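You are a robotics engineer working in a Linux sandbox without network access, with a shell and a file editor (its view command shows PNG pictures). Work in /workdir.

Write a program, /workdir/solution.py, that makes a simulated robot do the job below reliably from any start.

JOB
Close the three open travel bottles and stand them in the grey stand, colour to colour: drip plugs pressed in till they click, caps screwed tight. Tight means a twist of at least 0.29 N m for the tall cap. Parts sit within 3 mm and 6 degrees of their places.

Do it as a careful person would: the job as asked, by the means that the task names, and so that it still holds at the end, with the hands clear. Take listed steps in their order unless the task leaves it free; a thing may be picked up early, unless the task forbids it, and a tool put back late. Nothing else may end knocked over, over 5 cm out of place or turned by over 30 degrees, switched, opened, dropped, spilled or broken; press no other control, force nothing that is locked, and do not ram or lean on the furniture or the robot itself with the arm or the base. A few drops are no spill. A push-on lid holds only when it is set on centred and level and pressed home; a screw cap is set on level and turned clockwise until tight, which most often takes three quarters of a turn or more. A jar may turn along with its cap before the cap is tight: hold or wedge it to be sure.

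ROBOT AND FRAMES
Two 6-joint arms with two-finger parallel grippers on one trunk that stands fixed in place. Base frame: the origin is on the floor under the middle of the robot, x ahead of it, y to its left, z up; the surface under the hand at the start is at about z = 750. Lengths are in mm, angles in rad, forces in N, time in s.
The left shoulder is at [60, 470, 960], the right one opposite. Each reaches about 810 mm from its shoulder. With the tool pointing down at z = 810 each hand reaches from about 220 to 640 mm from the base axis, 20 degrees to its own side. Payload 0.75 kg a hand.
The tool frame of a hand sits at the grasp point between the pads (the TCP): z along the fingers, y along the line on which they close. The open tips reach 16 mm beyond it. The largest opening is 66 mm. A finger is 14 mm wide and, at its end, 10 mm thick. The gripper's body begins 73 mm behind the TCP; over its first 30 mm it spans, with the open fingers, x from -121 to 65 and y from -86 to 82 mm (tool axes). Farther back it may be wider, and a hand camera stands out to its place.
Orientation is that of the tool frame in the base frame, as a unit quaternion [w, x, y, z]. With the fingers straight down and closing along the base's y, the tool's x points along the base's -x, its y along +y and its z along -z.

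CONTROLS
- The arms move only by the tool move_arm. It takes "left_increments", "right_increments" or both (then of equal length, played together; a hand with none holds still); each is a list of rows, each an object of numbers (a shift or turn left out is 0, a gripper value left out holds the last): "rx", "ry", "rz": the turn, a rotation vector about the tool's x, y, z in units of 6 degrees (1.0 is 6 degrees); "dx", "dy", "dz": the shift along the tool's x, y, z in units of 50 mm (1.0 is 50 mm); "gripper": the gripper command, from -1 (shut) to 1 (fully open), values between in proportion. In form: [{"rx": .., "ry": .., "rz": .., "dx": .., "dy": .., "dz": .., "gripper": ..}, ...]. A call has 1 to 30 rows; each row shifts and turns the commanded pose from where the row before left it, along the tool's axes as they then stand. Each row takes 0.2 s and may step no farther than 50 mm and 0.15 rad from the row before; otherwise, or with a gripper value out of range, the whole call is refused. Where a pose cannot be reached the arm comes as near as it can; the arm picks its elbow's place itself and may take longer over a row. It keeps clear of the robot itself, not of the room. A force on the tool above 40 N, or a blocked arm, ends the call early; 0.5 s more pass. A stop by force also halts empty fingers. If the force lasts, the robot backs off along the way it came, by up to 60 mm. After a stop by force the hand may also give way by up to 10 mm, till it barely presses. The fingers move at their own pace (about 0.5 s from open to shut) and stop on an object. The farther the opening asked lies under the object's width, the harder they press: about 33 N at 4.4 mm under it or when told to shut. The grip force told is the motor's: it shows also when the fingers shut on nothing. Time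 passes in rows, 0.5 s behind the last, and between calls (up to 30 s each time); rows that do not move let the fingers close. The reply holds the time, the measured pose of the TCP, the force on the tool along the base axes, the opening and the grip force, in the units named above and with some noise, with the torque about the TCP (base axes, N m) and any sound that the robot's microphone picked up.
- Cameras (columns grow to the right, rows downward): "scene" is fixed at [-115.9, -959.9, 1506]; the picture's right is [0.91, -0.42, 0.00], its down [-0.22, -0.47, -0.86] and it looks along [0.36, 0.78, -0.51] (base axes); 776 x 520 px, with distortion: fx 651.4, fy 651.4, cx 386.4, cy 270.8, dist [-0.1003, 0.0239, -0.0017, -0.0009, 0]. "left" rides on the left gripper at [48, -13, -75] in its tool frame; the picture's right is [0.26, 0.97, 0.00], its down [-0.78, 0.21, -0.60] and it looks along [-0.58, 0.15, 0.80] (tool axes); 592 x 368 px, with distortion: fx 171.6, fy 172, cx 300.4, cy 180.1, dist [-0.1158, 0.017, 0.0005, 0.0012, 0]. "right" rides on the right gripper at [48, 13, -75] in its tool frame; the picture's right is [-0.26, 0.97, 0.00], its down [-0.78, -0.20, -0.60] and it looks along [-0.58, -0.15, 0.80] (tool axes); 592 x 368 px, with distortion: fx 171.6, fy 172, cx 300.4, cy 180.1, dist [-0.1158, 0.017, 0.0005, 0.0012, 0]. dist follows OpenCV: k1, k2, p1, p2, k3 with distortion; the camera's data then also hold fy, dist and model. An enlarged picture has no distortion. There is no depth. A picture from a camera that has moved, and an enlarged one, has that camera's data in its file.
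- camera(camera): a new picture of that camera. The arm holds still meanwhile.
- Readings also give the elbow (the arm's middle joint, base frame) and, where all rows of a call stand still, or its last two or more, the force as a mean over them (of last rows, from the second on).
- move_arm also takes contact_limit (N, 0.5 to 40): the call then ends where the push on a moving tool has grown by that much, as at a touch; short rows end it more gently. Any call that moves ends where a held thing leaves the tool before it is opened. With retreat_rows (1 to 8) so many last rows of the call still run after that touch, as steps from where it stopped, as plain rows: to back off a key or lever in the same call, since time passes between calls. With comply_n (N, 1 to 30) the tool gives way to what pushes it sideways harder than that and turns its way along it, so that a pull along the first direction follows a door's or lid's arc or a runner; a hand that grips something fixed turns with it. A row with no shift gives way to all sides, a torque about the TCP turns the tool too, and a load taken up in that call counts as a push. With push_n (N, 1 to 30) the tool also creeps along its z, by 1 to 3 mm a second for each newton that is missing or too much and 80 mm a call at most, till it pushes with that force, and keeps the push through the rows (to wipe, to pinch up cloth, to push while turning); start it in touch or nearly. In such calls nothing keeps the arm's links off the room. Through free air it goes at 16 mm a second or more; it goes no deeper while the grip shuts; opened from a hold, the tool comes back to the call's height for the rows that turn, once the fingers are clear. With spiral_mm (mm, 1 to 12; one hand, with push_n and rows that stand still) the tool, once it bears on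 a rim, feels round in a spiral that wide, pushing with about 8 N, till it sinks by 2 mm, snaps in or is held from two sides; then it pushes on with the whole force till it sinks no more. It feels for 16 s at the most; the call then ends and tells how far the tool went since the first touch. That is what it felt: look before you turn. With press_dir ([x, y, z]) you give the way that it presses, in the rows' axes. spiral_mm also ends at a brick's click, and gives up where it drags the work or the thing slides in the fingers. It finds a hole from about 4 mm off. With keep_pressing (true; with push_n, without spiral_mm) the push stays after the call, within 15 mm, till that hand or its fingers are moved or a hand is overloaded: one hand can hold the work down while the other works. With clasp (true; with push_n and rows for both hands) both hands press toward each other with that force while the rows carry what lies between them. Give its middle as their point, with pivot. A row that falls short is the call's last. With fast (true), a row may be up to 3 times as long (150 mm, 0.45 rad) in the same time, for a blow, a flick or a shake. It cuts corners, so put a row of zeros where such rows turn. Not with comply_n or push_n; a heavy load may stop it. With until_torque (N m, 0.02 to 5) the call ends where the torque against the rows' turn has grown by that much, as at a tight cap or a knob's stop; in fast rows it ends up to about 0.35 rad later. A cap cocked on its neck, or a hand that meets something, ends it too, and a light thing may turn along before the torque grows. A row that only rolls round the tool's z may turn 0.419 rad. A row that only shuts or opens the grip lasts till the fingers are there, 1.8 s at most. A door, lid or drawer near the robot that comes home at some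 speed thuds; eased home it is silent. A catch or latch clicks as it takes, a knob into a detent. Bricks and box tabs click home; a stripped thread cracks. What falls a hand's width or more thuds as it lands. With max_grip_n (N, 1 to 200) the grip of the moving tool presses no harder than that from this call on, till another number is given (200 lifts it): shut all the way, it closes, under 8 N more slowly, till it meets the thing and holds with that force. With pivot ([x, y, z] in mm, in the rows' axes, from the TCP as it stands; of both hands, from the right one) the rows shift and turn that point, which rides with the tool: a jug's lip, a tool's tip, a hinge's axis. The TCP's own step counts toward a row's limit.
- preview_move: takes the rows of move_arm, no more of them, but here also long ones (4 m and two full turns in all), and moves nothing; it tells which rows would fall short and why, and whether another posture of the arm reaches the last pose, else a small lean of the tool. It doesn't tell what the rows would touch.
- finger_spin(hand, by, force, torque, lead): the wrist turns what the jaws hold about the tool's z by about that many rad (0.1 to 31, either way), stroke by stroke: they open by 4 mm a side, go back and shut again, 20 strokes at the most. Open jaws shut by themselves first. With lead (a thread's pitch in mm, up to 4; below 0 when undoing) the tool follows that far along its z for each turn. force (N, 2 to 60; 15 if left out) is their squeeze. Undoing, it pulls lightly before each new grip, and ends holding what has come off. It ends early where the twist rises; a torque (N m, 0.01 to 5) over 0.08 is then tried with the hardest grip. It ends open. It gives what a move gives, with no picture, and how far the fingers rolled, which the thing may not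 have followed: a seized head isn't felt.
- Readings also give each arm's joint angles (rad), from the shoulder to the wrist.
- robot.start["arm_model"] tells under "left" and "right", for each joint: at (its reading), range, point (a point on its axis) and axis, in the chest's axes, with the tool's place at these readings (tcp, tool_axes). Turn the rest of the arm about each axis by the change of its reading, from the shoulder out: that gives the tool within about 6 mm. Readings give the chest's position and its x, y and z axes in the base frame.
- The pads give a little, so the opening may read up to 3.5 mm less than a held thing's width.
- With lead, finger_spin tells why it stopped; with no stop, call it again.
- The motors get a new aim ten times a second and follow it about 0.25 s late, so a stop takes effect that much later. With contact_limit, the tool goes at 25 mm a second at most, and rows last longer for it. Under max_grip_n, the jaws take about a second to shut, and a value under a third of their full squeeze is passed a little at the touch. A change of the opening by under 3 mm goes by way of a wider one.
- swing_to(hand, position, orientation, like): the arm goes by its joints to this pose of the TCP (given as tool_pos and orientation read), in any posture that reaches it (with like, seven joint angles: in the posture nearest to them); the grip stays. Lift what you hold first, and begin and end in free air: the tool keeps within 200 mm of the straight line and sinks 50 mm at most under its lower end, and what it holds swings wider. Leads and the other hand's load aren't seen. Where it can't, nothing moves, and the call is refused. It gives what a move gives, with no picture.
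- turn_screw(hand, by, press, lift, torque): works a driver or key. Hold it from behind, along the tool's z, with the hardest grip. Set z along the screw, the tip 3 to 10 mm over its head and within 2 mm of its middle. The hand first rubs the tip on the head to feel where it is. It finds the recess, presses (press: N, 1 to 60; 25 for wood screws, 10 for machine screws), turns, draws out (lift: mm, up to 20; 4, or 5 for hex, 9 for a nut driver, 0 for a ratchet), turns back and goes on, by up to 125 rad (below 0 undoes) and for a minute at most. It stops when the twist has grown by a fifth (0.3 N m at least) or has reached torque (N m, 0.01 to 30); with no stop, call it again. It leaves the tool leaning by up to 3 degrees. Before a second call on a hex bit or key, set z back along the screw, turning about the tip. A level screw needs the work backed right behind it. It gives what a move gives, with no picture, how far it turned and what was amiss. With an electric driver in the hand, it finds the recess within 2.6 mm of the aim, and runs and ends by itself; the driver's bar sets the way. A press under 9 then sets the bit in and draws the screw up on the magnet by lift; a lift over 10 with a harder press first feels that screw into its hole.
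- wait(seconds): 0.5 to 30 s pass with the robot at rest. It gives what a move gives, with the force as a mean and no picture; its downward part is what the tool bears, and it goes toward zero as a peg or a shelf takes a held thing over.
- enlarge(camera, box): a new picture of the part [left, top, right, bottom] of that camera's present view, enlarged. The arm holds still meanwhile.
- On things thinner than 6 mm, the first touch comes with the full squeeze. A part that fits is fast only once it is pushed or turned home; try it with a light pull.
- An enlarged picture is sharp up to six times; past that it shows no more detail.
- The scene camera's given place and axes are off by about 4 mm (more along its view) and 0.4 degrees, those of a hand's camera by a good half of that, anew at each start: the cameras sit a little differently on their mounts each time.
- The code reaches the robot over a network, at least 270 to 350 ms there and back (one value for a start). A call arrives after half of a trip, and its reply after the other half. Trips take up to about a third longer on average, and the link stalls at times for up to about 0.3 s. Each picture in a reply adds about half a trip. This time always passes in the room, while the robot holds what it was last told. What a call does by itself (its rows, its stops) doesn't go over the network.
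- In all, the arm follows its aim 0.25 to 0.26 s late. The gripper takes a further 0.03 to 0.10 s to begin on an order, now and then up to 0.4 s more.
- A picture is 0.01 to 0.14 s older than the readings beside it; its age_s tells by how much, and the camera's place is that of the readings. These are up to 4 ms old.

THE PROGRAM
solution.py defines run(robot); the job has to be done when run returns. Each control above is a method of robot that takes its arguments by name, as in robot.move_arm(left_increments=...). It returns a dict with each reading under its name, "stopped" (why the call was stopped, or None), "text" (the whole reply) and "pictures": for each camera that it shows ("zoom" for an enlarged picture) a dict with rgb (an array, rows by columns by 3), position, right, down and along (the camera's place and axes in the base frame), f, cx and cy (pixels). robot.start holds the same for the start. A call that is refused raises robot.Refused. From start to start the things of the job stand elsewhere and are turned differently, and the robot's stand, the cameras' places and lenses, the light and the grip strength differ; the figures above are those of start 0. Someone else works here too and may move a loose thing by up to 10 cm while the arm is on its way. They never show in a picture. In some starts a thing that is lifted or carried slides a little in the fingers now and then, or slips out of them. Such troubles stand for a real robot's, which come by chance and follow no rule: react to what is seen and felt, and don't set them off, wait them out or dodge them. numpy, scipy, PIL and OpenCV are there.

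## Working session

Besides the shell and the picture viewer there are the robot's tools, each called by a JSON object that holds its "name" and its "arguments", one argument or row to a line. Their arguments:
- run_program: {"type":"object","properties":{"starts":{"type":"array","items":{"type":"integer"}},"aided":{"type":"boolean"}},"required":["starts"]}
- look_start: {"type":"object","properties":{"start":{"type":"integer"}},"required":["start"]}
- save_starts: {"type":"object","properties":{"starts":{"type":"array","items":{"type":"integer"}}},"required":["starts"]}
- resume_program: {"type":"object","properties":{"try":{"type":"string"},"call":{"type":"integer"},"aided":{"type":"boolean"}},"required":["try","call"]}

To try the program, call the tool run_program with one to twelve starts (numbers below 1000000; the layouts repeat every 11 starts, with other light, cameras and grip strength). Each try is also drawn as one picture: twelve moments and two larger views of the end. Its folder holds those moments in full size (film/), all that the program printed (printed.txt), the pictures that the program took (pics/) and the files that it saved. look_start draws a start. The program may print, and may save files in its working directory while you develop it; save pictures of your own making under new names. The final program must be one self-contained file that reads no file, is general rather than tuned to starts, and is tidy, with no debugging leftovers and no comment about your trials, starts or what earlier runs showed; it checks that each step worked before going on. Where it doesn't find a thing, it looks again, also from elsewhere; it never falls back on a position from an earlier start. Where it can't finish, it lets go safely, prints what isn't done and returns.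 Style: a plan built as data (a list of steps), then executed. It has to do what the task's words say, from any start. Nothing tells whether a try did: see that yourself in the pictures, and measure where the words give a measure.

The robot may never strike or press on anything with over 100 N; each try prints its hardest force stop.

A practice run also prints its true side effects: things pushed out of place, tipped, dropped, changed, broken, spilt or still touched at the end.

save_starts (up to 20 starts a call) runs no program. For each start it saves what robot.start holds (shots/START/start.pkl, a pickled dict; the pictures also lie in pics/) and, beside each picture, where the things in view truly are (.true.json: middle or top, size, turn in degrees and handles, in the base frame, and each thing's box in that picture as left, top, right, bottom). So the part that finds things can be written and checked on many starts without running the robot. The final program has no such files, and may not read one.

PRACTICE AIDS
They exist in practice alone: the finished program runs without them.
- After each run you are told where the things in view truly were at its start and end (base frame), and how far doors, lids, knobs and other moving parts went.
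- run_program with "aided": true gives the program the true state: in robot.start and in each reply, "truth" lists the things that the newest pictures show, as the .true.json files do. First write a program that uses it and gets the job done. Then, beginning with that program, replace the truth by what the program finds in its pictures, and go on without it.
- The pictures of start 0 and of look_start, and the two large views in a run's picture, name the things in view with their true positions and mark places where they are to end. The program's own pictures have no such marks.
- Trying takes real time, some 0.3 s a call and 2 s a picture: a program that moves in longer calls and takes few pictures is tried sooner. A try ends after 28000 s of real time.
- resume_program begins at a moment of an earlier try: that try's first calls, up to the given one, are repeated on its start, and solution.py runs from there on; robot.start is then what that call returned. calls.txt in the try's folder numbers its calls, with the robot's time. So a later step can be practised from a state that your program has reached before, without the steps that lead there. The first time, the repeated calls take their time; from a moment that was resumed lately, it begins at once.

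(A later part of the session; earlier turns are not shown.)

```bash
cd /workdir/runs; grep -n "PRINT\|>>\|PLAN\|STEP" 015_start26/debug.txt | cut -c1-250 | sed -n '14,75p'; grep -h "REFUSED swing\|PRINT Set" 015_start{23,24,25,28,29,31,32,36,40,42,43}/debug.txt | cut -c1-330 | head -30
```

```text
360:[431 701] PLAN toward_seat the green cap right g75 lean 16 hd 171 c 0.4+0.0 to [ 440.4 -113.4  843. ] g75 sweep 0 []
580:[635 1003] PRINT Setback while trying to set the green cap on its bottle: the green cap keeps catching on the rim
593:[653 1034] PLAN toward_seat the green cap left g75 lean 20 hd -142 c 0.2+0.5 to [ 440.4 -113.4  843. ] g75 sweep 0 []
602:[664 1072]    >> REFUSED swing_to it found no way there; nothing moved {'position': array([483.1, -94.2, 917.2]), 'like': array([ 0.8,  0.8,  0. ,  1.3, -1. , -0.4,  0.9])} [[0.87, 0.78, 1.21, -0.45, 0.35, 0.77], [0.0, -0.22, 1.91, 0.0, 1.46, 0.0
604:[666 1076]    >> REFUSED swing_to it found no way there; nothing moved {'position': array([484.4, -95.8, 976. ]), 'like': array([ 0.8,  0.7,  0. ,  1.2, -1.2, -0.3,  1. ])} [[0.86, 0.69, 1.15, -0.47, 0.34, 0.68], [0.0, -0.22, 1.91, 0.0, 1.46, 0.0
606:[669 1087]    >> REFUSED swing_to it found no way there; nothing moved {'position': array([502.6, -88.9, 944.2]), 'like': array([ 0.8,  0.8,  0. ,  1.3, -0.7, -0.3,  0.5])} [[0.84, 0.68, 1.18, 0.98, 0.32, -1.12], [0.0, -0.22, 1.91, 0.0, 1.46, 0.0
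608:[669 1087] PRINT Setback while trying to set the green cap on its bottle: the left arm has no clear way
618:[684 1110] PLAN toward_seat the green cap left g60 lean 32 hd -164 c 0.6+0.7 to [ 440.4 -113.4  843. ] g60 sweep 0 []
627:[691 1128] PRINT Setback while trying to set the green cap on its bottle: the fingers do not get to the green cap
630:[700 1140] PLAN toward_seat the green cap right g90f lean 0 hd 171 c 0.3+0.1 to [ 307.9 -197.9  764.5] g90 sweep 0 []
648:[717 1187] PLAN toward_seat the green cap right g45 lean 45 hd 94 c 0.5+0.7 to [ 440.4 -113.4  843. ] g45 sweep 0 []
869:[922 1483] PRINT Setback while trying to set the green cap on its bottle: the green cap keeps catching on the rim
874:[928 1497]    >>  stopped in row 6 (right hand): the force on the tool passed its limit at 50 N (the readings are from after the stop); the commanded pose is now the measured one
876:[928 1497] PRINT Setback while freeing the hands: the right arm was stopped: stopped in row 6 (right hand): the force on the tool passed its limit at 50 N (the readings are from after the stop); the commanded pose is now the measured one
881:[934 1506]    >>  stopped in row 6 (right hand): the force on the tool passed its limit at 50 N (the readings are from after the stop); the commanded pose is now the measured one
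883:[934 1506] PRINT Setback while freeing the hands: the right arm was stopped: stopped in row 6 (right hand): the force on the tool passed its limit at 50 N (the readings are from after the stop); the commanded pose is now the measured one
888:[940 1514]    >>  stopped in row 6 (right hand): the force on the tool passed its limit at 50 N (the readings are from after the stop); the commanded pose is now the measured one
890:[940 1514] PRINT Setback while freeing the hands: the right arm was stopped: stopped in row 6 (right hand): the force on the tool passed its limit at 50 N (the readings are from after the stop); the commanded pose is now the measured one
893:[945 1528]    >> thud 
896:[985 1568] PRINT Setback while trying to set the green cap on its bottle: the green cap is not in sight
900:[989 1582]    >>  stopped in row 7 (right hand): the force on the tool passed its limit at 48 N (the readings are from after the stop); the commanded pose is now the measured one
902:[989 1582] PRINT Setback while freeing the hands: the right arm was stopped: stopped in row 7 (right hand): the force on the tool passed its limit at 48 N (the readings are from after the stop); the commanded pose is now the measured one
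907:[995 1592]    >>  stopped in row 6 (right hand): the force on the tool passed its limit at 49 N (the readings are from after the stop); the commanded pose is now the measured one
909:[995 1592] PRINT Setback while freeing the hands: the right arm was stopped: stopped in row 6 (right hand): the force on the tool passed its limit at 49 N (the readings are from after the stop); the commanded pose is now the measured one
914:[1001 1601]    >>  stopped in row 7 (right hand): the force on the tool passed its limit at 50 N (the readings are from after the stop); the commanded pose is now the measured one
916:[1001 1601] PRINT Setback while freeing the hands: the right arm was stopped: stopped in row 7 (right hand): the force on the tool passed its limit at 50 N (the readings are from after the stop); the commanded pose is now the measured one
921:[1044 1650] PRINT Setback while trying to set the green cap on its bottle: the green cap is not in sight
925:[1048 1663]    >>  stopped in row 7 (right hand): the force on the tool passed its limit at 43 N (the readings are from after the stop); the commanded pose is now the measured one
927:[1048 1663] PRINT Setback while freeing the hands: the right arm was stopped: stopped in row 7 (right hand): the force on the tool passed its limit at 43 N (the readings are from after the stop); the commanded pose is now the measured one
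932:[1054 1672]    >>  stopped in row 7 (right hand): the force on the tool passed its limit at 43 N (the readings are from after the stop); the commanded pose is now the measured one
934:[1054 1672] PRINT Setback while freeing the hands: the right arm was stopped: stopped in row 7 (right hand): the force on the tool passed its limit at 43 N (the readings are from after the stop); the commanded pose is now the measured one
939:[1060 1682]    >>  stopped in row 7 (right hand): the force on the tool passed its limit at 45 N (the readings are from after the stop); the commanded pose is now the measured one
941:[1060 1682] PRINT Setback while freeing the hands: the right arm was stopped: stopped in row 7 (right hand): the force on the tool passed its limit at 45 N (the readings are from after the stop); the commanded pose is now the measured one
947:[1104 1732] PRINT Setback while trying to set the green cap on its bottle: the green cap is not in sight
951:[1108 1746]    >>  stopped in row 7 (right hand): the force on the tool passed its limit at 45 N (the readings are from after the stop); the commanded pose is now the measured one
953:[1108 1746] PRINT Setback while freeing the hands: the right arm was stopped: stopped in row 7 (right hand): the force on the tool passed its limit at 45 N (the readings are from after the stop); the commanded pose is now the measured one
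958:[1114 1755]    >>  stopped in row 7 (right hand): the force on the tool passed its limit at 48 N (the readings are from after the stop); the commanded pose is now the measured one
960:[1114 1755] PRINT Setback while freeing the hands: the right arm was stopped: stopped in row 7 (right hand): the force on the tool passed its limit at 48 N (the readings are from after the stop); the commanded pose is now the measured one
965:[1120 1764]    >>  stopped in row 7 (right hand): the force on the tool passed its limit at 48 N (the readings are from after the stop); the commanded pose is now the measured one
967:[1120 1764] PRINT Setback while freeing the hands: the right arm was stopped: stopped in row 7 (right hand): the force on the tool passed its limit at 48 N (the readings are from after the stop); the commanded pose is now the measured one
972:[1163 1813] PRINT Setback while trying to set the green cap on its bottle: the green cap is not in sight
976:[1167 1827]    >>  stopped in row 6 (right hand): the force on the tool passed its limit at 40 N (the readings are from after the stop); the commanded pose is now the measured one
978:[1167 1827] PRINT Setback while freeing the hands: the right arm was stopped: stopped in row 6 (right hand): the force on the tool passed its limit at 40 N (the readings are from after the stop); the commanded pose is now the measured one
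983:[1173 1836]    >>  stopped in row 7 (right hand): the force on the tool passed its limit at 48 N (the readings are from after the stop); the commanded pose is now the measured one
985:[1173 1836] PRINT Setback while freeing the hands: the right arm was stopped: stopped in row 7 (right hand): the force on the tool passed its limit at 48 N (the readings are from after the stop); the commanded pose is now the measured one
990:[1179 1845]    >>  stopped in row 7 (right hand): the force on the tool passed its limit at 43 N (the readings are from after the stop); the commanded pose is now the measured one
992:[1179 1845] PRINT Setback while freeing the hands: the right arm was stopped: stopped in row 7 (right hand): the force on the tool passed its limit at 43 N (the readings are from after the stop); the commanded pose is now the measured one
997:[1222 1893] PRINT Setback while trying to set the green cap on its bottle: the green cap is not in sight
1001:[1226 1907]    >>  stopped in row 7 (right hand): the force on the tool passed its limit at 40 N (the readings are from after the stop); the commanded pose is now the measured one
1003:[1226 1907] PRINT Setback while freeing the hands: the right arm was stopped: stopped in row 7 (right hand): the force on the tool passed its limit at 40 N (the readings are from after the stop); the commanded pose is now the measured one
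1008:[1232 1916]    >>  stopped in row 6 (right hand): the force on the tool passed its limit at 44 N (the readings are from after the stop); the commanded pose is now the measured one
1010:[1232 1916] PRINT Setback while freeing the hands: the right arm was stopped: stopped in row 6 (right hand): the force on the tool passed its limit at 44 N (the readings are from after the stop); the commanded pose is now the measured one
1015:[1238 1925]    >>  stopped in row 7 (right hand): the force on the tool passed its limit at 45 N (the readings are from after the stop); the commanded pose is now the measured one
1017:[1238 1925] PRINT Setback while freeing the hands: the right arm was stopped: stopped in row 7 (right hand): the force on the tool passed its limit at 45 N (the readings are from after the stop); the commanded pose is now the measured one
1018:[1238 1925] STEP move the green bottle to its own hole
1019:[1241 1925] PLAN toward_seat the green bottle right g0 lean 0 hd -157 c 0.0+0.0 to [ 439.4 -174.5  762. ] g0 sweep 0 []
1027:[1249 1947] PRINT Setback while trying to move the green bottle to its own hole: the green bottle is not where it was
1036:[1305 2013] PRINT Setback while trying to move the green bottle to its own hole: the green bottle is not in sight
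1044:[1360 2085] PRINT Setback while trying to move the green bottle to its own hole: the green bottle is not in sight
1052:[1415 2157] PRINT Setback while trying to move the green bottle to its own hole: the green bottle is not in sight
1059:[1469 2227] PRINT Setback while trying to move the green bottle to its own hole: the green bottle is not in sight
1066:[1523 2298] PRINT Setback while trying to move the green bottle to its own hole: the green bottle is not in sight
[160 305] PRINT Setback while trying to press the green drip plug in till it clicks: the right arm has no clear way
[403 755]    >> REFUSED swing_to it found no way there; nothing moved {'position': array([ 511.3, -329.9,  872.6]), 'like': array([ 0.3,  0.3,  0. ,  2.3,  0. , -0.3,  0.1])} [[-0.0, -0.22, 1.91, -0.0, 1.45, 0.0], [0.6, 0.18, 2.3, -0.65, 0.36, -0.6]]
[192 322] PRINT Setback while trying to set the green cap on its bottle: the green cap is not where it was
[60 129] PRINT Setback while trying to tie the right hand and its camera to the stand: the right arm has no clear way
[399 693] PRINT Setback while trying to press the pink drip plug in till it clicks: the fingers did not close on the pink plug
[420 752]    >> REFUSED swing_to it found no way there; nothing moved {'position': array([ 510.2, -330.4,  868.1]), 'like': array([ 0.3,  0.3,  0. ,  2.3,  0. , -0.3,  0.1])} [[-0.0, -0.22, 1.9, -0.01, 1.45, -0.01], [0.58, 0.2, 2.27, -0.6, 0.36, -0.52]]
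[659 1058]    >> REFUSED swing_to it found no way there; nothing moved {'position': array([ 432.8, -207.1,  845.6]), 'like': array([ 0.7,  0.3,  0. ,  2.1, -0.9,  0.3,  1.4])} [[0.0, -0.22, 1.91, -0.0, 1.46, 0.0], [0.71, 0.43, 2.11, 0.82, -0.34, -0.24]]
[660 1060]    >> REFUSED swing_to it found no way there; nothing moved {'position': array([ 469.7, -181.7,  988.8]), 'like': array([ 0.7,  0.1,  0. ,  2. , -1. ,  0.3,  1.5])} [[0.0, -0.22, 1.91, -0.0, 1.46, 0.0], [0.71, 0.41, 2.1, 0.72, -0.31, -0.14]]
[660 1060]    >> REFUSED swing_to it found no way there; nothing moved {'position': array([ 461.5, -153.7, 1033.3]), 'like': array([ 0.7,  0. ,  0. ,  1.9, -0.3,  0.3,  0.8])} [[0.0, -0.22, 1.91, -0.0, 1.46, 0.0], [0.71, 0.41, 2.1, 0.72, -0.31, -0.14]]
[660 1060] PRINT Setback while trying to set the green cap on its bottle: the right arm has no clear way
[687 1110]    >> REFUSED swing_to it found no way there; nothing moved {'position': array([ 429.7, -202.1,  844.2]), 'like': array([ 0.7,  0.3,  0. ,  2.1, -0.8,  0.3,  1.4])} [[0.0, -0.22, 1.91, -0.0, 1.46, -0.0], [0.72, 0.43, 2.09, 0.78, -0.31, -0.16]]
[687 1110]    >> REFUSED swing_to it found no way there; nothing moved {'position': array([ 467.1, -171. ,  988.7]), 'like': array([ 0.7,  0.1,  0. ,  2. , -0.9,  0.3,  1.5])} [[0.0, -0.22, 1.91, -0.0, 1.46, -0.0], [0.72, 0.43, 2.09, 0.78, -0.31, -0.16]]
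[687 1110]    >> REFUSED swing_to it found no way there; nothing moved {'position': array([ 457.2, -143. , 1017.5]), 'like': array([ 0.7,  0.1,  0. ,  1.9, -0.2,  0.3,  0.8])} [[0.0, -0.22, 1.91, -0.0, 1.46, -0.0], [0.72, 0.43, 2.09, 0.78, -0.31, -0.16]]
[687 1110] PRINT Setback while trying to set the green cap on its bottle: the right arm has no clear way
[937 1492] PRINT Setback while trying to set the green cap on its bottle: the green cap keeps catching on the rim
[1155 1800] PRINT Setback while trying to set the green cap on its bottle: the green cap keeps catching on the rim
[1374 2108] PRINT Setback while trying to set the green cap on its bottle: the green cap keeps catching on the rim
[1402 2160]    >> REFUSED swing_to it found no way there; nothing moved {'position': array([393.9, -22.8, 922.2]), 'like': array([ 0.8,  0.4,  0. ,  1.9, -1.3, -0.3,  0.8])} [[0.01, -0.22, 1.91, -0.0, 1.46, 0.0], [0.89, 0.22, 2.01, -0.96, 0.34, -0.67]]
[1406 2170]    >> REFUSED swing_to it found no way there; nothing moved {'position': array([425.1, -23.9, 937.6]), 'like': array([ 0.8,  0.4,  0. ,  1.9, -0.9, -0.3,  0.6])} [[0.01, -0.22, 1.91, -0.0, 1.46, 0.0], [0.8, 0.34, 1.84, 1.07, 0.31, -1.4]]
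[1409 2177]    >> REFUSED swing_to it found no way there; nothing moved {'position': array([421.5, -18.1, 950.2]), 'like': array([ 0.8,  0.4,  0. ,  1.8, -1. , -0.3,  0.7])} [[0.01, -0.22, 1.91, -0.0, 1.46, 0.0], [0.8, 0.23, 1.74, 0.65, 0.34, -0.94]]
[1409 2177] PRINT Setback while trying to set the green cap on its bottle: the right arm has no clear way
[1434 2227]    >> REFUSED swing_to it found no way there; nothing moved {'position': array([385.5, -27.9, 922.9]), 'like': array([ 0.9,  0.3,  0. ,  2. , -0.3, -0.4, -0.2])} [[0.01, -0.22, 1.91, -0.0, 1.46, 0.0], [0.83, 0.23, 1.95, -0.32, 0.35, -1.17]]
[1436 2232]    >> REFUSED swing_to it found no way there; nothing moved {'position': array([386.9, -21.7, 963.4]), 'like': array([ 0.9,  0.3,  0. ,  2. , -0.4, -0.4, -0. ])} [[0.01, -0.22, 1.91, -0.0, 1.46, 0.0], [0.85, 0.17, 1.9, -0.29, 0.32, -0.95]]
[1438 2236]    >> REFUSED swing_to it found no way there; nothing moved {'position': array([ 370.1,   -8.5, 1047.6]), 'like': array([ 0.9,  0.2,  0. ,  1.9, -0.6, -0.3,  0.5])} [[0.01, -0.22, 1.91, -0.0, 1.46, 0.0], [0.86, 0.1, 1.79, -0.32, 0.31, -0.56]]
[1438 2236] PRINT Setback while trying to set the green cap on its bottle: the right arm has no clear way
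[1655 2545] PRINT Setback while trying to set the green cap on its bottle: the green cap keeps catching on the rim
[1679 2588] PRINT Setback while trying to set the green cap on its bottle: the right arm was stopped: stopped in row 4 (right hand): the force on the tool passed its limit at 47 N (the readings are from after the stop); the commanded pose is now the measured one
[1891 2906] PRINT Setback while trying to set the green cap on its bottle: the green cap keeps catching on the rim
```

```bash
cd /workdir/dev; wc -l p[0-9]*.py; cat build.sh; cat sub.py; cat p2d_parts.py
```

```text
   192 p1_geometry.py
   227 p2a_vision.py
    75 p2b_outline.py
   269 p2c_shapes.py
   244 p2d_parts.py
   294 p3_arm.py
   127 p4_paths.py
   289 p5_eyes.py
   285 p6_grips.py
   249 p7_handling.py
   184 p8_job.py
  2435 total
#!/bin/bash
cd /workdir/dev; cat p[0-9]*.py "$@" > ../solution.py; python3 -m py_compile ../solution.py && wc -l ../solution.py
def sub(fn,*pairs):
    s=open(fn).read()
    for a,b in pairs:
        if isinstance(a,tuple):
            i=s.index(a[0]); j=s.index(a[1],i) if a[1] else len(s); s=s[:i]+b+s[j:]
        else:
            assert a in s,(fn,a); s=s.replace(a,b)
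    open(fn,'w').write(s)


# ---------------------------------------------------------------- parts in pictures

LYING_TILT = {"bottle": 90 * DEG, "plug": 117 * DEG, "cap": 90 * DEG}
COLOUR_HEIGHT = {"bottle": 49.3, "plug": 9.0, "cap": 16.5}


def arc_normals(view, points, outward):
    pixels = view.project(points)
    normals = unit(np.gradient(pixels, axis=0)[:, ::-1] * [1, -1])
    side = ((view.project(points + 0.1 * outward) - pixels) * normals).sum(1)
    return np.c_[points, pixels, normals * np.sign(side)[:, None]]


def band_outline(view, bottle):
    """The near edges and the sides of the band: the glass bends whatever lies behind them."""
    low, high, radius = BAND
    eye = carry(inverse(bottle.pose), view.eye)
    half = np.arccos(radius / max(np.hypot(*eye[:2]), radius + 3))
    around = np.array([level(bearing(eye) + share * half) for share in np.linspace(-0.9, 0.9, 24)])
    edges = [(around * radius + UP * low, -UP), (around * radius + UP * high, UP)]
    for side in (level(bearing(eye) - half), level(bearing(eye) + half)):
        edges.append((side * radius + np.outer(np.linspace(low + 2, high - 2, 12), UP), side))
    rows = [arc_normals(view, carry(bottle.pose, points), bottle.pose[:3, :3] @ way) for points, way in edges]
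    return np.split(np.concatenate(rows), [3, 5], 1)


def part_outline(view, part):
    if part.kind == "bottle":
        return band_outline(view, part)
    return outline(view, [carry(part.pose, solid) for solid in solids_of(part.kind)])


def colour_middle(part):
    return part.foot + part.axis * COLOUR_HEIGHT[part.kind]


def opaque_solids(part):
    if part.kind == "bottle":
        return [carry(part.pose, np.concatenate([circle(16) * BAND[2] + UP * z for z in BAND[:2]]))]
    return [carry(part.pose, solid) for solid in solids_of(part.kind, 16)]


def uncovered(view, pixels, covers, margin=1.5):
    free = view.shows(pixels, 2)
    for hull in covers:
        free &= depth_in(hull, pixels) < -margin
    return free


def rim_outline(view, part):
    """The edges of the flat faces that look toward the camera, where the part does not hide them."""
    ring, rows = circle(48) @ part.pose[:3, :3].T, [np.zeros((0, 7))]
    hulls = [hull_of(view, carry(part.pose, solid)) for solid in solids_of(part.kind)]
    for piece, height, radius in RIMS[part.kind]:
        middle = part.foot + part.axis * height
        if unit(view.eye - middle) @ part.axis > 0.15:
            points = (middle + ring * radius)[::1 if radius > 5 else 3]
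            pixels, normals = loop_normals(view, points, points - middle)
            rows.append(np.c_[points, pixels, normals][uncovered(view, pixels, hulls[piece + 1:])])
    return np.split(np.concatenate(rows), [3, 5], 1)


def mouth_edges(view, bottle, covers, span):
    """The dark line of a bottle's mouth, if the picture looks into it."""
    ring = circle(48) @ bottle.pose[:3, :3].T
    points = bottle.foot + bottle.axis * MOUTH[0] + ring * MOUTH[1]
    if unit(view.eye - points.mean(0)) @ bottle.axis < 0.45 or view.scale(points[0]) < 2:
        return np.zeros((0, 7)), 0
    pixels, normals = loop_normals(view, points, ring)
    reach = int(np.clip(1.8 * view.scale(points[0]), 3, 14))
    steps, light = profiles(view, "light", pixels, normals, span + reach / 2)
    beside = np.minimum(light[:, :-2 * reach], light[:, 2 * reach:])
    offset, dip = peaks(steps[reach:-reach], 1 - light[:, reach:-reach] / (beside + 5))
    free = uncovered(view, pixels, covers)
    return np.c_[points, pixels + normals * offset[:, None], normals][free & (dip > 0.2)], 0.7 * free.sum()


def edges_of(view, part, covers, span, closed):
    """Model points of a part with the edges found for them, and how many points should have shown.

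    Colour fades where a face is seen at a grazing angle, so close pictures go by any sharp edge too.
    """
    points, pixels, normals = part_outline(view, part)
    edges, usable = colour_edges(view, part.colour, pixels, normals, span)
    free = uncovered(view, pixels, covers) & ~view.is_black(pixels - 2 * normals)
    if part.kind == "plug" and closed:
        free &= (points - part.foot) @ part.axis > SEAT_DEPTH["plug"] + 1
    scale, found = view.scale(part.middle), []
    if scale > 3:
        sharp, clear = sharp_edges(view, edges, normals, 1.5)
        edges[clear] = sharp[clear]
        if span < 2.5 * scale:
            edges[~usable], usable[~usable] = sharp_edges(view, pixels[~usable], normals[~usable], span)
        rim, places, outward = rim_outline(view, part)
        sharp, clear = sharp_edges(view, places, outward, span)
        plain = uncovered(view, places, covers)
        found.append((np.c_[rim, sharp, outward][plain & clear], 0.8 * plain.sum()))
    if part.kind == "bottle" and not closed:
        found.append(mouth_edges(view, part, covers, span))
    rows, counts = zip((np.c_[points, edges, normals][free & usable], free.sum()), *found)
    return np.concatenate(rows), sum(counts)


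@dataclass(eq=False)
class Sight:
    """A picture of a part, the outlines that cover it there and how far (mm) its aim may be off."""
    view: View
    covers: list
    drift: float = 0.0
    share: float = 0.0
    count: float = 0.0
    fitted_pose: np.ndarray = None

    def tint(self, colour, points):
        """How fully points show a colour (0 to 1), and which of them are in plain view."""
        pixels = self.view.project(points)
        plain = uncovered(self.view, pixels, self.covers) & ~self.view.is_black(pixels)
        return np.clip(2 * self.view.sample(colour, pixels, 0) / TINT_LEVEL[colour] - 1, 0, 1), plain

    def near_side(self, kind, points):
        """Where colour shows for parts at these points: a bottle has it on its wall only."""
        return points + unit((self.view.eye - points) * [1, 1, 0]) * (BAND[2] if kind == "bottle" else 0)

    def shows(self, part):
        """Whether a part is where it is thought to be, or None if that place is hidden."""
        spot = self.near_side(part.kind, colour_middle(part))
        tint, plain = self.tint(part.colour, spot + block(*[(-3, 0, 3)] * 3))
        return tint[plain].mean() > 0.4 if plain.mean() > 0.7 else None


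def slid_into_place(part, sights, reach):
    """The part, shifted level to where the pictures have its colour inside its outline only."""
    ticks = np.arange(-reach, reach + 1, 3.0)
    shifts = block(ticks, ticks, [0])
    score = -0.2 * np.linalg.norm(shifts, axis=1)
    for view in (sight.view for sight in sights):
        points, _, normals = part_outline(view, part)
        pixels, step = view.project(points + shifts[:, None]), normals * 2.5 * view.scale(part.middle)
        for way in (-1, 1):
            tint = view.sample(part.colour, pixels + way * step, 0) / TINT_LEVEL[part.colour]
            score -= way * np.clip(2 * tint - 1, 0, 1).sum(1)
    return part.shifted(shifts[score.argmax()])


def fit_part(part, sights, sigma, slacks=(5, 3.5, 2, 1.2, 0.8), basis=np.eye(3), closed=False):
    """Move a part till its edges lie on its pictures; each sight is told how well they then do."""
    centre = frame(basis, colour_middle(part))
    local = inverse(centre) @ part.pose
    scales = [sight.view.scale(centre[:3, 3]) for sight in sights]
    sigma = np.r_[sigma, np.repeat([max(sight.drift, 1e-3) for sight in sights], 2)]
    x = np.zeros(len(sigma))

    def camera(k, x):
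        pose = sights[k].view.pose
        return shifted(pose, pose[:3, :2] @ x[6 + 2 * k:8 + 2 * k])

    for slack in slacks:
        pose, data = centre @ nudge(x[:6]) @ local, []
        for k, (sight, scale) in enumerate(zip(sights, scales)):
            span = max(2.0, slack * scale)
            aimed = copy.copy(sight.view)
            aimed.pose = camera(k, x)
            rows, sight.count = edges_of(aimed, replace(part, pose=pose), sight.covers, span, closed)
            data.append((carry(inverse(pose), rows[:, :3]), rows[:, 3:5], rows[:, 5:], max(0.4, span / 6)))

        def misfits(x):
            pose = centre @ nudge(x[:6]) @ local
            return [((sights[k].view.project(carry(pose, points), camera(k, x)) - edges) * normals).sum(1)
                    for k, (points, edges, normals, _) in enumerate(data)]

        x, _ = robust_fit(lambda x: np.concatenate([m / d[3] for m, d in zip(misfits(x), data)]),
                          x, sigma, 1.0, 2)
    for k, (sight, scale, misfit) in enumerate(zip(sights, scales, misfits(x))):
        sight.fitted_pose = camera(k, x)
        sight.share = min(1.0, (abs(misfit) < max(0.8, 0.4 * scale)).sum() / max(sight.count, 25))
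    return replace(part, pose=centre @ nudge(x[:6]) @ local)


def agreement(sights):
    """How well a fit suits its pictures, with the worst of three or more left out."""
    shares = sorted(sight.share for sight in sights)
    return float(np.mean(shares[-2:]) * 0.85 + np.mean(shares) * 0.15) if len(shares) > 1 else 0.0


def resting(kind, colour, spot, floor, tilt=0.0, heading=0.0):
    """A part at rest on a floor, with the middle of its colour over a spot."""
    part = Part(kind, colour, frame(rot_z(heading) @ rot_y(tilt), np.zeros(3)))
    return part.shifted(spot - colour_middle(part)).set_on(floor)


def recognise(kinds, colour, spot, floor, sights):
    """The part and pose that best explain a patch of colour, and their agreement with the pictures."""
    guesses = []
    for kind in kinds:
        standing = resting(kind, colour, spot, floor)
        guesses.append(slid_into_place(standing, sights, 18) if kind == "bottle" else standing)
        if kind != "bottle" or spot[2] < 785:
            turns = range(0, 180 if kind == "cap" else 360, 45)
            guesses += [resting(kind, colour, spot, floor, LYING_TILT[kind], turn * DEG) for turn in turns]
    for slacks, keep in (((7, 4, 2), 4), ((4, 3, 2, 1.2, 1), 1)):
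        rated = []
        for guess in guesses:
            sway = 0.02 if guess.kind == "bottle" else 0.25
            fitted = fit_part(guess, sights, [6, 6, 3, sway, sway, 0.35], slacks)
            afloat = abs(fitted.points()[:, 2].min() - floor)
            rated.append((agreement(sights) - 0.03 * max(afloat - 7, 0), fitted))
        rated.sort(key=lambda pair: -pair[0])
        guesses = [fitted for _, fitted in rated[:keep]]
    return guesses[0], rated[0][0]


def top_looks_closed(sight, cap):
    """Whether the end of a cap that a picture shows agrees with its pose; None if neither end shows."""
    view = sight.view
    facing = unit(view.eye - cap.middle) @ cap.axis
    end = cap.middle + cap.axis * np.sign(facing) * cap.length / 2
    rings = np.concatenate([end + circle(24) @ cap.pose[:3, :3].T * radius for radius in (3, 6, 8, 10)])
    pixels = view.project(rings, sight.fitted_pose)
    if abs(facing) < 0.45 or sight.share < 0.6 or not uncovered(view, pixels, sight.covers).all() or (
            np.mean(view.sample(cap.colour, pixels) > TINT_LEVEL[cap.colour]) < 0.9):
        return None
    light = np.log(view.sample("light", pixels) + 5)
    slope = np.c_[rings - end, np.ones(len(light))]
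    unevenness = np.std(light - slope @ np.linalg.lstsq(slope, light, rcond=1e-6)[0])
    return None if 0.025 < unevenness < 0.05 else (unevenness < 0.03) == (facing > 0)


def colour_spots(sights, kind, colour, stand, height):
    """Places at one height where several pictures agree on a colour, the clearest first."""
    cell = 3.0
    along, sideways = np.meshgrid(np.arange(-430, 411, cell), np.arange(-315, 191, cell))
    ground = np.stack([along, sideways, 0 * along], -1) @ rot_z(stand.heading).T + stand.centre
    ground[..., 2] = height
    votes, voters = 0, 0
    for sight in sights:
        tint, plain = sight.tint(colour, sight.near_side(kind, ground))
        votes, voters = votes + tint * plain, voters + plain
    share = np.float32(np.clip(votes - 1, 0, None) / np.maximum(voters - 1, 1))
    share[(abs(along) < 95) & (abs(sideways) < 31)] = 0
    share = cv2.GaussianBlur(share, (0, 0), 5 / cell) * np.where(sideways < -265, 0.5, 1)
    tops = np.argwhere((share == cv2.dilate(share, np.ones((9, 9)))) & (share > 0.2))
    return [ground[tuple(top)] for top in sorted(tops, key=lambda top: -share[tuple(top)])]
```

```bash
cd /workdir/dev; cat p5_eyes.py
```

```text
# ---------------------------------------------------------------- looking at the table

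# Poses for seeing the stand: out and sideways from it, height, lean and roll (degrees).
STAND_VIEWS = ((0, 0, 1000, 0, 0), (20, 0, 930, 0, -60), (20, 0, 930, 0, 60), (-60, 100, 950, 0, 30),
               (-60, -100, 950, 0, -30), (-50, 0, 925, 40, 0), (-130, 0, 950, 65, 0),
               (-110, -30, 925, 55, 25), (-30, 0, 950, 35, 155), (-60, 30, 960, 30, -150))
# Poses for seeing the table: out and aside from the stand's middle, height, lean and heading inward.
TABLE_VIEWS = ((-90, 190, 1090, 15, 0), (20, 260, 1020, 5, 25), (-60, 130, 1000, 22, -15), (90, 200, 1060, -8, 60))


class Eyes:
    """Calibrates the cameras on the stand and finds the parts."""

    def __init__(self, robot, arms):
        self.robot, self.arms = robot, arms
        self.scene = View(robot.start["pictures"]["scene"])
        self.scene_fix, self.scene_aimed = np.eye(4), False
        self.room = self.mover = None

    def from_scene(self, points=None, margin=0.0):
        view = take_picture(self.robot, "scene", self.scene, points, margin)
        view.pose = self.scene_fix @ view.told
        return view

    # the stand

    def find_stand(self):
        """Spot the stand from the hands' resting places or else from farther in."""
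        ahead = np.array([420.0, 0.0, STAND_Z])
        for inward in (0, 200, 330):
            for arm in self.arms.values():
                spot = arm.told.pose(arm.rest)[:3, 3]
                spot[1] -= np.sign(spot[1]) * inward
                arm.swing(arm.solve(frame(hand_axes(arm.heading_to(spot)), spot)))
            for look in (lambda: self.from_scene([ahead], 260), *(arm.look for arm in self.arms.values())):
                view = look()
                stand, score = spot_stand(view, ahead, 260)
                if score > 0.4:
                    stand = settle_stand(view, stand)
                    self.room = Room(stand, [arm.true for arm in self.arms.values()])
                    self.mover = Mover(self.arms, self.room)
                    return
        raise Setback("the stand is not in sight")

    def holes(self):
        return [self.room.stand.hole(colour) for colour in COLOURS]

    def calibrate(self, arm):
        """Tie an arm's readings and its camera to the stand and to its own fingers."""
        stand = self.room.stand
        self.mover.rest(self.mover.other(arm))
        arm.sightings, shifts = [], []
        arm.open(36)
        for out, aside, height, lean, roll in STAND_VIEWS:
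            radius = min(arm.distance_to(stand.centre) + out, 530 + 200 * np.sin(lean * DEG))
            heading = arm.heading_to(stand.centre) + aside / radius
            spot = np.r_[(arm.true.shoulder + level(heading) * radius)[:2], height]
            joints = arm.true.solve(frame(hand_axes(heading, lean * DEG, roll * DEG * arm.true.sign), spot))
            if joints is None or self.mover.clearance(arm, joints, FULL_OPENING) < 5:
                continue
            self.mover.travel(arm, joints)
            if arm.width < 50:
                view = arm.look(carry(arm.pose, [[0, -28, TIP_Z], [0, 28, TIP_Z], [0, 0, -15]]), 8)
                view.pose = view.tool @ arm.told_mount
                shifts += [shift for shift in [fit_fingers(view, arm.width)] if shift is not None]
                if len(shifts) == 2:
                    arm.open(FULL_OPENING)
            if arm.sight_stand(arm.look(self.holes(), 32 if arm.sightings else 60), stand):
                arm.calibrate(np.mean(shifts, 0) if shifts else None)
        arm.open(FULL_OPENING)
        if len(arm.sightings) < 5:
            raise Setback(f"the {arm.side} hand's camera does not make out the stand")

    def aim_scene(self):
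        stand = self.room.stand
        view = self.from_scene(self.holes(), 60)
        seen, score = spot_stand(view, stand.centre, 60)
        if score > 0.4:
            start = stand_as_seen(stand, settle_stand(view, seen)) @ view.pose
            pose, _, share = fit_to_stand(view, stand, start, [4] * 3 + [0.005] * 3)
            if share > 0.6:
                self.scene_fix, self.scene_aimed = pose @ inverse(view.told), True
                self.scene.pose = self.scene_fix @ self.scene.told

    # finding parts

    def covers(self, view, arm, part=None):
        """Outlines of the fingers, and of whatever else is known to lie in front of a part."""
        solids, others = [], list(self.room.parts.values())
        if arm is not None:
            fingers = finger_solids(arm.width) + finger_solids(arm.width, FINGER_ROOT)
            solids += [carry(view.tool, finger) for finger in fingers]
            others += [arm.load.moved(view.tool)] if arm.load else []
        for other in others if part else ():
            toward, offset = colour_middle(part) - view.eye, colour_middle(other) - view.eye
            if other.key != part.key and norm(offset) < norm(toward) and angle_between(offset, toward) < 0.7:
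                solids += opaque_solids(other)
        return [hull_of(view, solid) for solid in solids]

    def take_posts(self, which):
        """Bring both hands to a pair of places from which they overlook the table."""
        out, aside, height, lean, heading = TABLE_VIEWS[which % len(TABLE_VIEWS)]
        for arm, way in zip(self.arms.values(), (1, -1)):
            spot = self.room.stand.centre * [1, 1, 0] + [out, way * aside, height]
            joints = reach_for(arm, frame(hand_axes(-way * heading * DEG, lean * DEG), spot))
            if joints is not None and self.mover.route(arm, arm.joints, joints, FULL_OPENING) is not None:
                self.mover.travel(arm, joints, FULL_OPENING)

    def all_cameras(self, point, margin):
        """Enlarged pictures of a point from every camera that faces it."""
        sights = []
        for arm in self.arms.values():
            arm.lens.pose = arm.pose @ arm.mount
            if arm.lens.shows(arm.lens.project(point), 4):
                view = arm.look(point, margin)
                sights.append(Sight(view, self.covers(view, arm), 1.5))
        if self.scene.shows(self.scene.project(point), 4):
            sights.append(Sight(self.from_scene(point, margin), [], 3.5))
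        return sights

    def overview(self):
        corners = [self.room.stand.centre + [x, y, -20] for x in (-130, 270) for y in (-380, 380)]
        views = [(arm.look(), arm) for arm in self.arms.values()] + [(self.from_scene(corners, 20), None)]
        return [(Sight(view, self.covers(view, arm)), arm) for view, arm in views]

    def search(self, wanted):
        """Look for parts, given by kind and colour, from post after post till all are found."""
        room, wanted, unsure = self.room, set(wanted), []
        for key in wanted:
            room.parts.pop(key, None)
        begun, room.surveyed = room.surveyed, room.surveyed and all(kind != "bottle" for kind, _ in wanted)
        for post in range(len(TABLE_VIEWS) + 1):
            self.take_posts(post)
            if not self.scene_aimed:
                self.aim_scene()
            overview = [sight for sight, _ in self.overview()]
            for colour in COLOURS:
                kinds = [kind for kind, its_colour in wanted if its_colour == colour]
                found = self.search_table(colour, kinds, overview, post > 0)
                found += [self.search_seat(kind, colour) for kind in kinds
                          if begun and kind not in [part.kind for part, _ in found]]
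                for part, sights in filter(None, found):
                    if not self.adopt(part, sights):
                        unsure.append(part.key)
            wanted -= set(room.parts)
            if not wanted:
                break
        room.surveyed = True
        for key in unsure:
            self.look_at_end(room.parts[key])

    def search_table(self, colour, kinds, overview, also_fallen):
        """The best match for each kind among the patches of a colour, with its pictures."""
        best = {}
        groups = ((804, [k for k in kinds if k == "bottle"]),
                  (765, [k for k in kinds if k != "bottle" or also_fallen]))
        for height, group in groups:
            shape = "bottle" if height > 785 else "cap"
            for spot in colour_spots(overview, shape, colour, self.room.stand, height)[:7] if group else []:
                sure = [part for score, part, _ in best.values() if score > 0.75]
                if set(group) <= {part.kind for part in sure}:
                    break
                if any(p.colour == colour and p.distance(spot[None])[0] < 3
                       for p in [*self.room.parts.values(), *sure]):
                    continue
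                sights = self.all_cameras(spot, 32)
                if len(sights) > 1:
                    part, score = recognise(group, colour, spot, self.room.level_at(spot), sights)
                    if score > max(0.55, best.get(part.kind, (0,))[0]):
                        best[part.kind] = (score, part, sights)
        return [(part, sights) for _, part, sights in best.values()]

    def search_seat(self, kind, colour):
        """A part that is in or on its place, with its pictures, or None."""
        seat = self.room.seat(kind, colour)
        sights = self.all_cameras(colour_middle(seat), 36)
        for rise in (0, 8, 18) if len(sights) > 1 else ():
            part = fit_part(seat.shifted(UP * rise), sights, [4, 4, 4, 0.2, 0.2, 0.1], (6, 4, 2.5, 1.5, 1))
            if agreement(sights) > 0.6:
                return part, sights
        return None

    def adopt(self, part, sights):
        """Note a part that was found; tells whether it is clear which way round it lies."""
        verdicts = {top_looks_closed(sight, part) for sight in sights} - {None} if part.kind == "cap" else {True}
        if verdicts == {False}:
            part = part.turned_over()
        self.room.note(self.room.at_rest(part))
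        return len(verdicts) == 1 or part.tilt < 40 * DEG

    def look_at_end(self, cap):
        """Go and see which end of a lying cap is the open one."""
        for off, end, swing, arm in itertools.product((0, 20, -20, 35, -35), (0, 180), (0, 35, -35), self.arms.values()):
            toward = bearing(cap.axis) + (end + off) * DEG
            axes = hand_axes(toward + swing * DEG, 28 * DEG)
            eye = cap.middle + 180 * unit(UP - level(toward))
            joints = arm.true.solve(frame(axes, eye - axes @ arm.mount[:3, 3]), 0.35)
            if joints is None or self.mover.clearance(arm, joints, FULL_OPENING, alone=True) < 12:
                continue
            self.mover.rest(self.mover.other(arm))
            self.mover.travel(arm, joints, FULL_OPENING)
            seen, sight = self.fit_from(arm, cap)
            verdict = seen and top_looks_closed(sight, seen)
            if verdict is not None:
                return self.room.note(seen if verdict else seen.turned_over())

    def review(self):
        """Search again for the loose parts that are no longer where they were."""
        overview, gone = self.overview(), []
        for part in filter(self.room.is_loose, self.room.parts.values()):
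            verdicts = {Sight(s.view, self.covers(s.view, arm, part)).shows(part) for s, arm in overview}
            if verdicts - {None} == {False}:
                gone.append(part.key)
        if gone:
            self.search(gone)

    # close looks

    def fit_from(self, arm, part, reach=9, sway=0.05, depth=1.5):
        """A part as a hand's camera shows it now (None if it is not there), and the picture."""
        view = arm.look(part.points(), 6 + reach)
        sight = Sight(view, self.covers(view, arm, part))
        closed = self.room.is_closed(part)
        sway = 0.01 if part.kind == "bottle" else sway
        fits = []
        for guess in (part, slid_into_place(part, [sight], reach)):
            fitted = fit_part(guess, [sight], [4, 4, depth, sway, sway, 0.15], closed=closed)
            fits.append((sight.share, fitted))
            if sight.share > 0.85:
                break
        sight.share, fitted = max(fits, key=lambda fit: fit[0])
        return fitted if sight.share > 0.5 and sight.shows(fitted) is not False else None, sight

    def confirm(self, arm, part, *leeway):
        seen, _ = self.fit_from(arm, part, *leeway)
        if seen is None:
            self.room.forget(part)
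            raise Setback(f"{part} is not where it was")
        self.room.note(self.room.at_rest(seen))
        return seen

    def check_load(self, arm):
        """See how the held part sits in the fingers."""
        view = arm.look(arm.carried.points(), 8)
        sight, axes = Sight(view, self.covers(view, arm)), view.tool[:3, :3]
        pads = frame(np.eye(3), PADS)
        fits = []
        for slide, tip in ((0, 0), (6, 0), (0, 15), (0, -15), (12, 0), (0, 30), (0, -30)):
            guess = arm.load.moved(view.tool @ pads @ frame(rot_y(tip * DEG), np.zeros(3)) @ inverse(pads))
            fitted = fit_part(guess.shifted(-UP * slide), [sight], [2.5, 0.6, 2.5, 0.01, 0.08, 0.01],
                              basis=axes, closed=guess.colour in self.room.plugged)
            fits.append((sight.share - 0.02 * len(fits), fitted))
            if sight.share > 0.8:
                break
        share, fitted = max(fits, key=lambda fit: fit[0])
        if share > 0.5:
            arm.load = fitted.moved(inverse(view.tool))

    def is_lifted(self, arm, bottle):
        """Whether a bottle has come up with the plug that the hand holds."""
        view = arm.look(bottle.points(), 15)
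        sight, shares = Sight(view, self.covers(view, arm, bottle)), []
        for rise in (0, 8, 12, 16):
            fit_part(bottle.shifted(UP * rise), [sight], [1.5, 1.5, 1.5, 0.02, 0.02, 0.01], closed=True)
            shares.append(sight.share)
        return max(shares[1:]) > max(shares[0], 0.4) + 0.15

    def plain_share(self, arm, tool, points):
        """How many of the points the camera of a loaded hand would see from a pose."""
        view = copy.copy(arm.lens)
        view.tool, view.pose = tool, tool @ arm.mount
        covers = self.covers(view, arm) + [hull_of(view, solid) for solid in opaque_solids(arm.load.moved(tool))]
        return uncovered(view, view.project(points), covers).mean()

    def find_seat(self, arm, kind, colour):
        """The place for the held part, as the hand's camera shows what it is to sit in or on."""
        room = self.room
        if kind == "bottle":
            view = arm.look(self.holes(), 28)
            pose, _, share = fit_to_stand(view, room.stand, view.pose, [3, 3, 0.3, 1e-4, 1e-4, 0.02])
            if share > 0.15:
                room.stand = moved_stand(room.stand, view.pose @ inverse(pose))
            return room.seat(kind, colour)
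        below = room.seat("bottle" if kind == "plug" else "plug", colour)
        from_above = unit(carry(arm.pose, arm.mount[:3, 3]) - colour_middle(below))[2] > 0.65
        below = self.confirm(arm, below, 4, 0.01, 0.2 if from_above else 3)
        return Part(kind, colour, upright(np.r_[below.middle[:2], HOLE_FLOOR_Z + SEAT_HEIGHT[kind]]))
```

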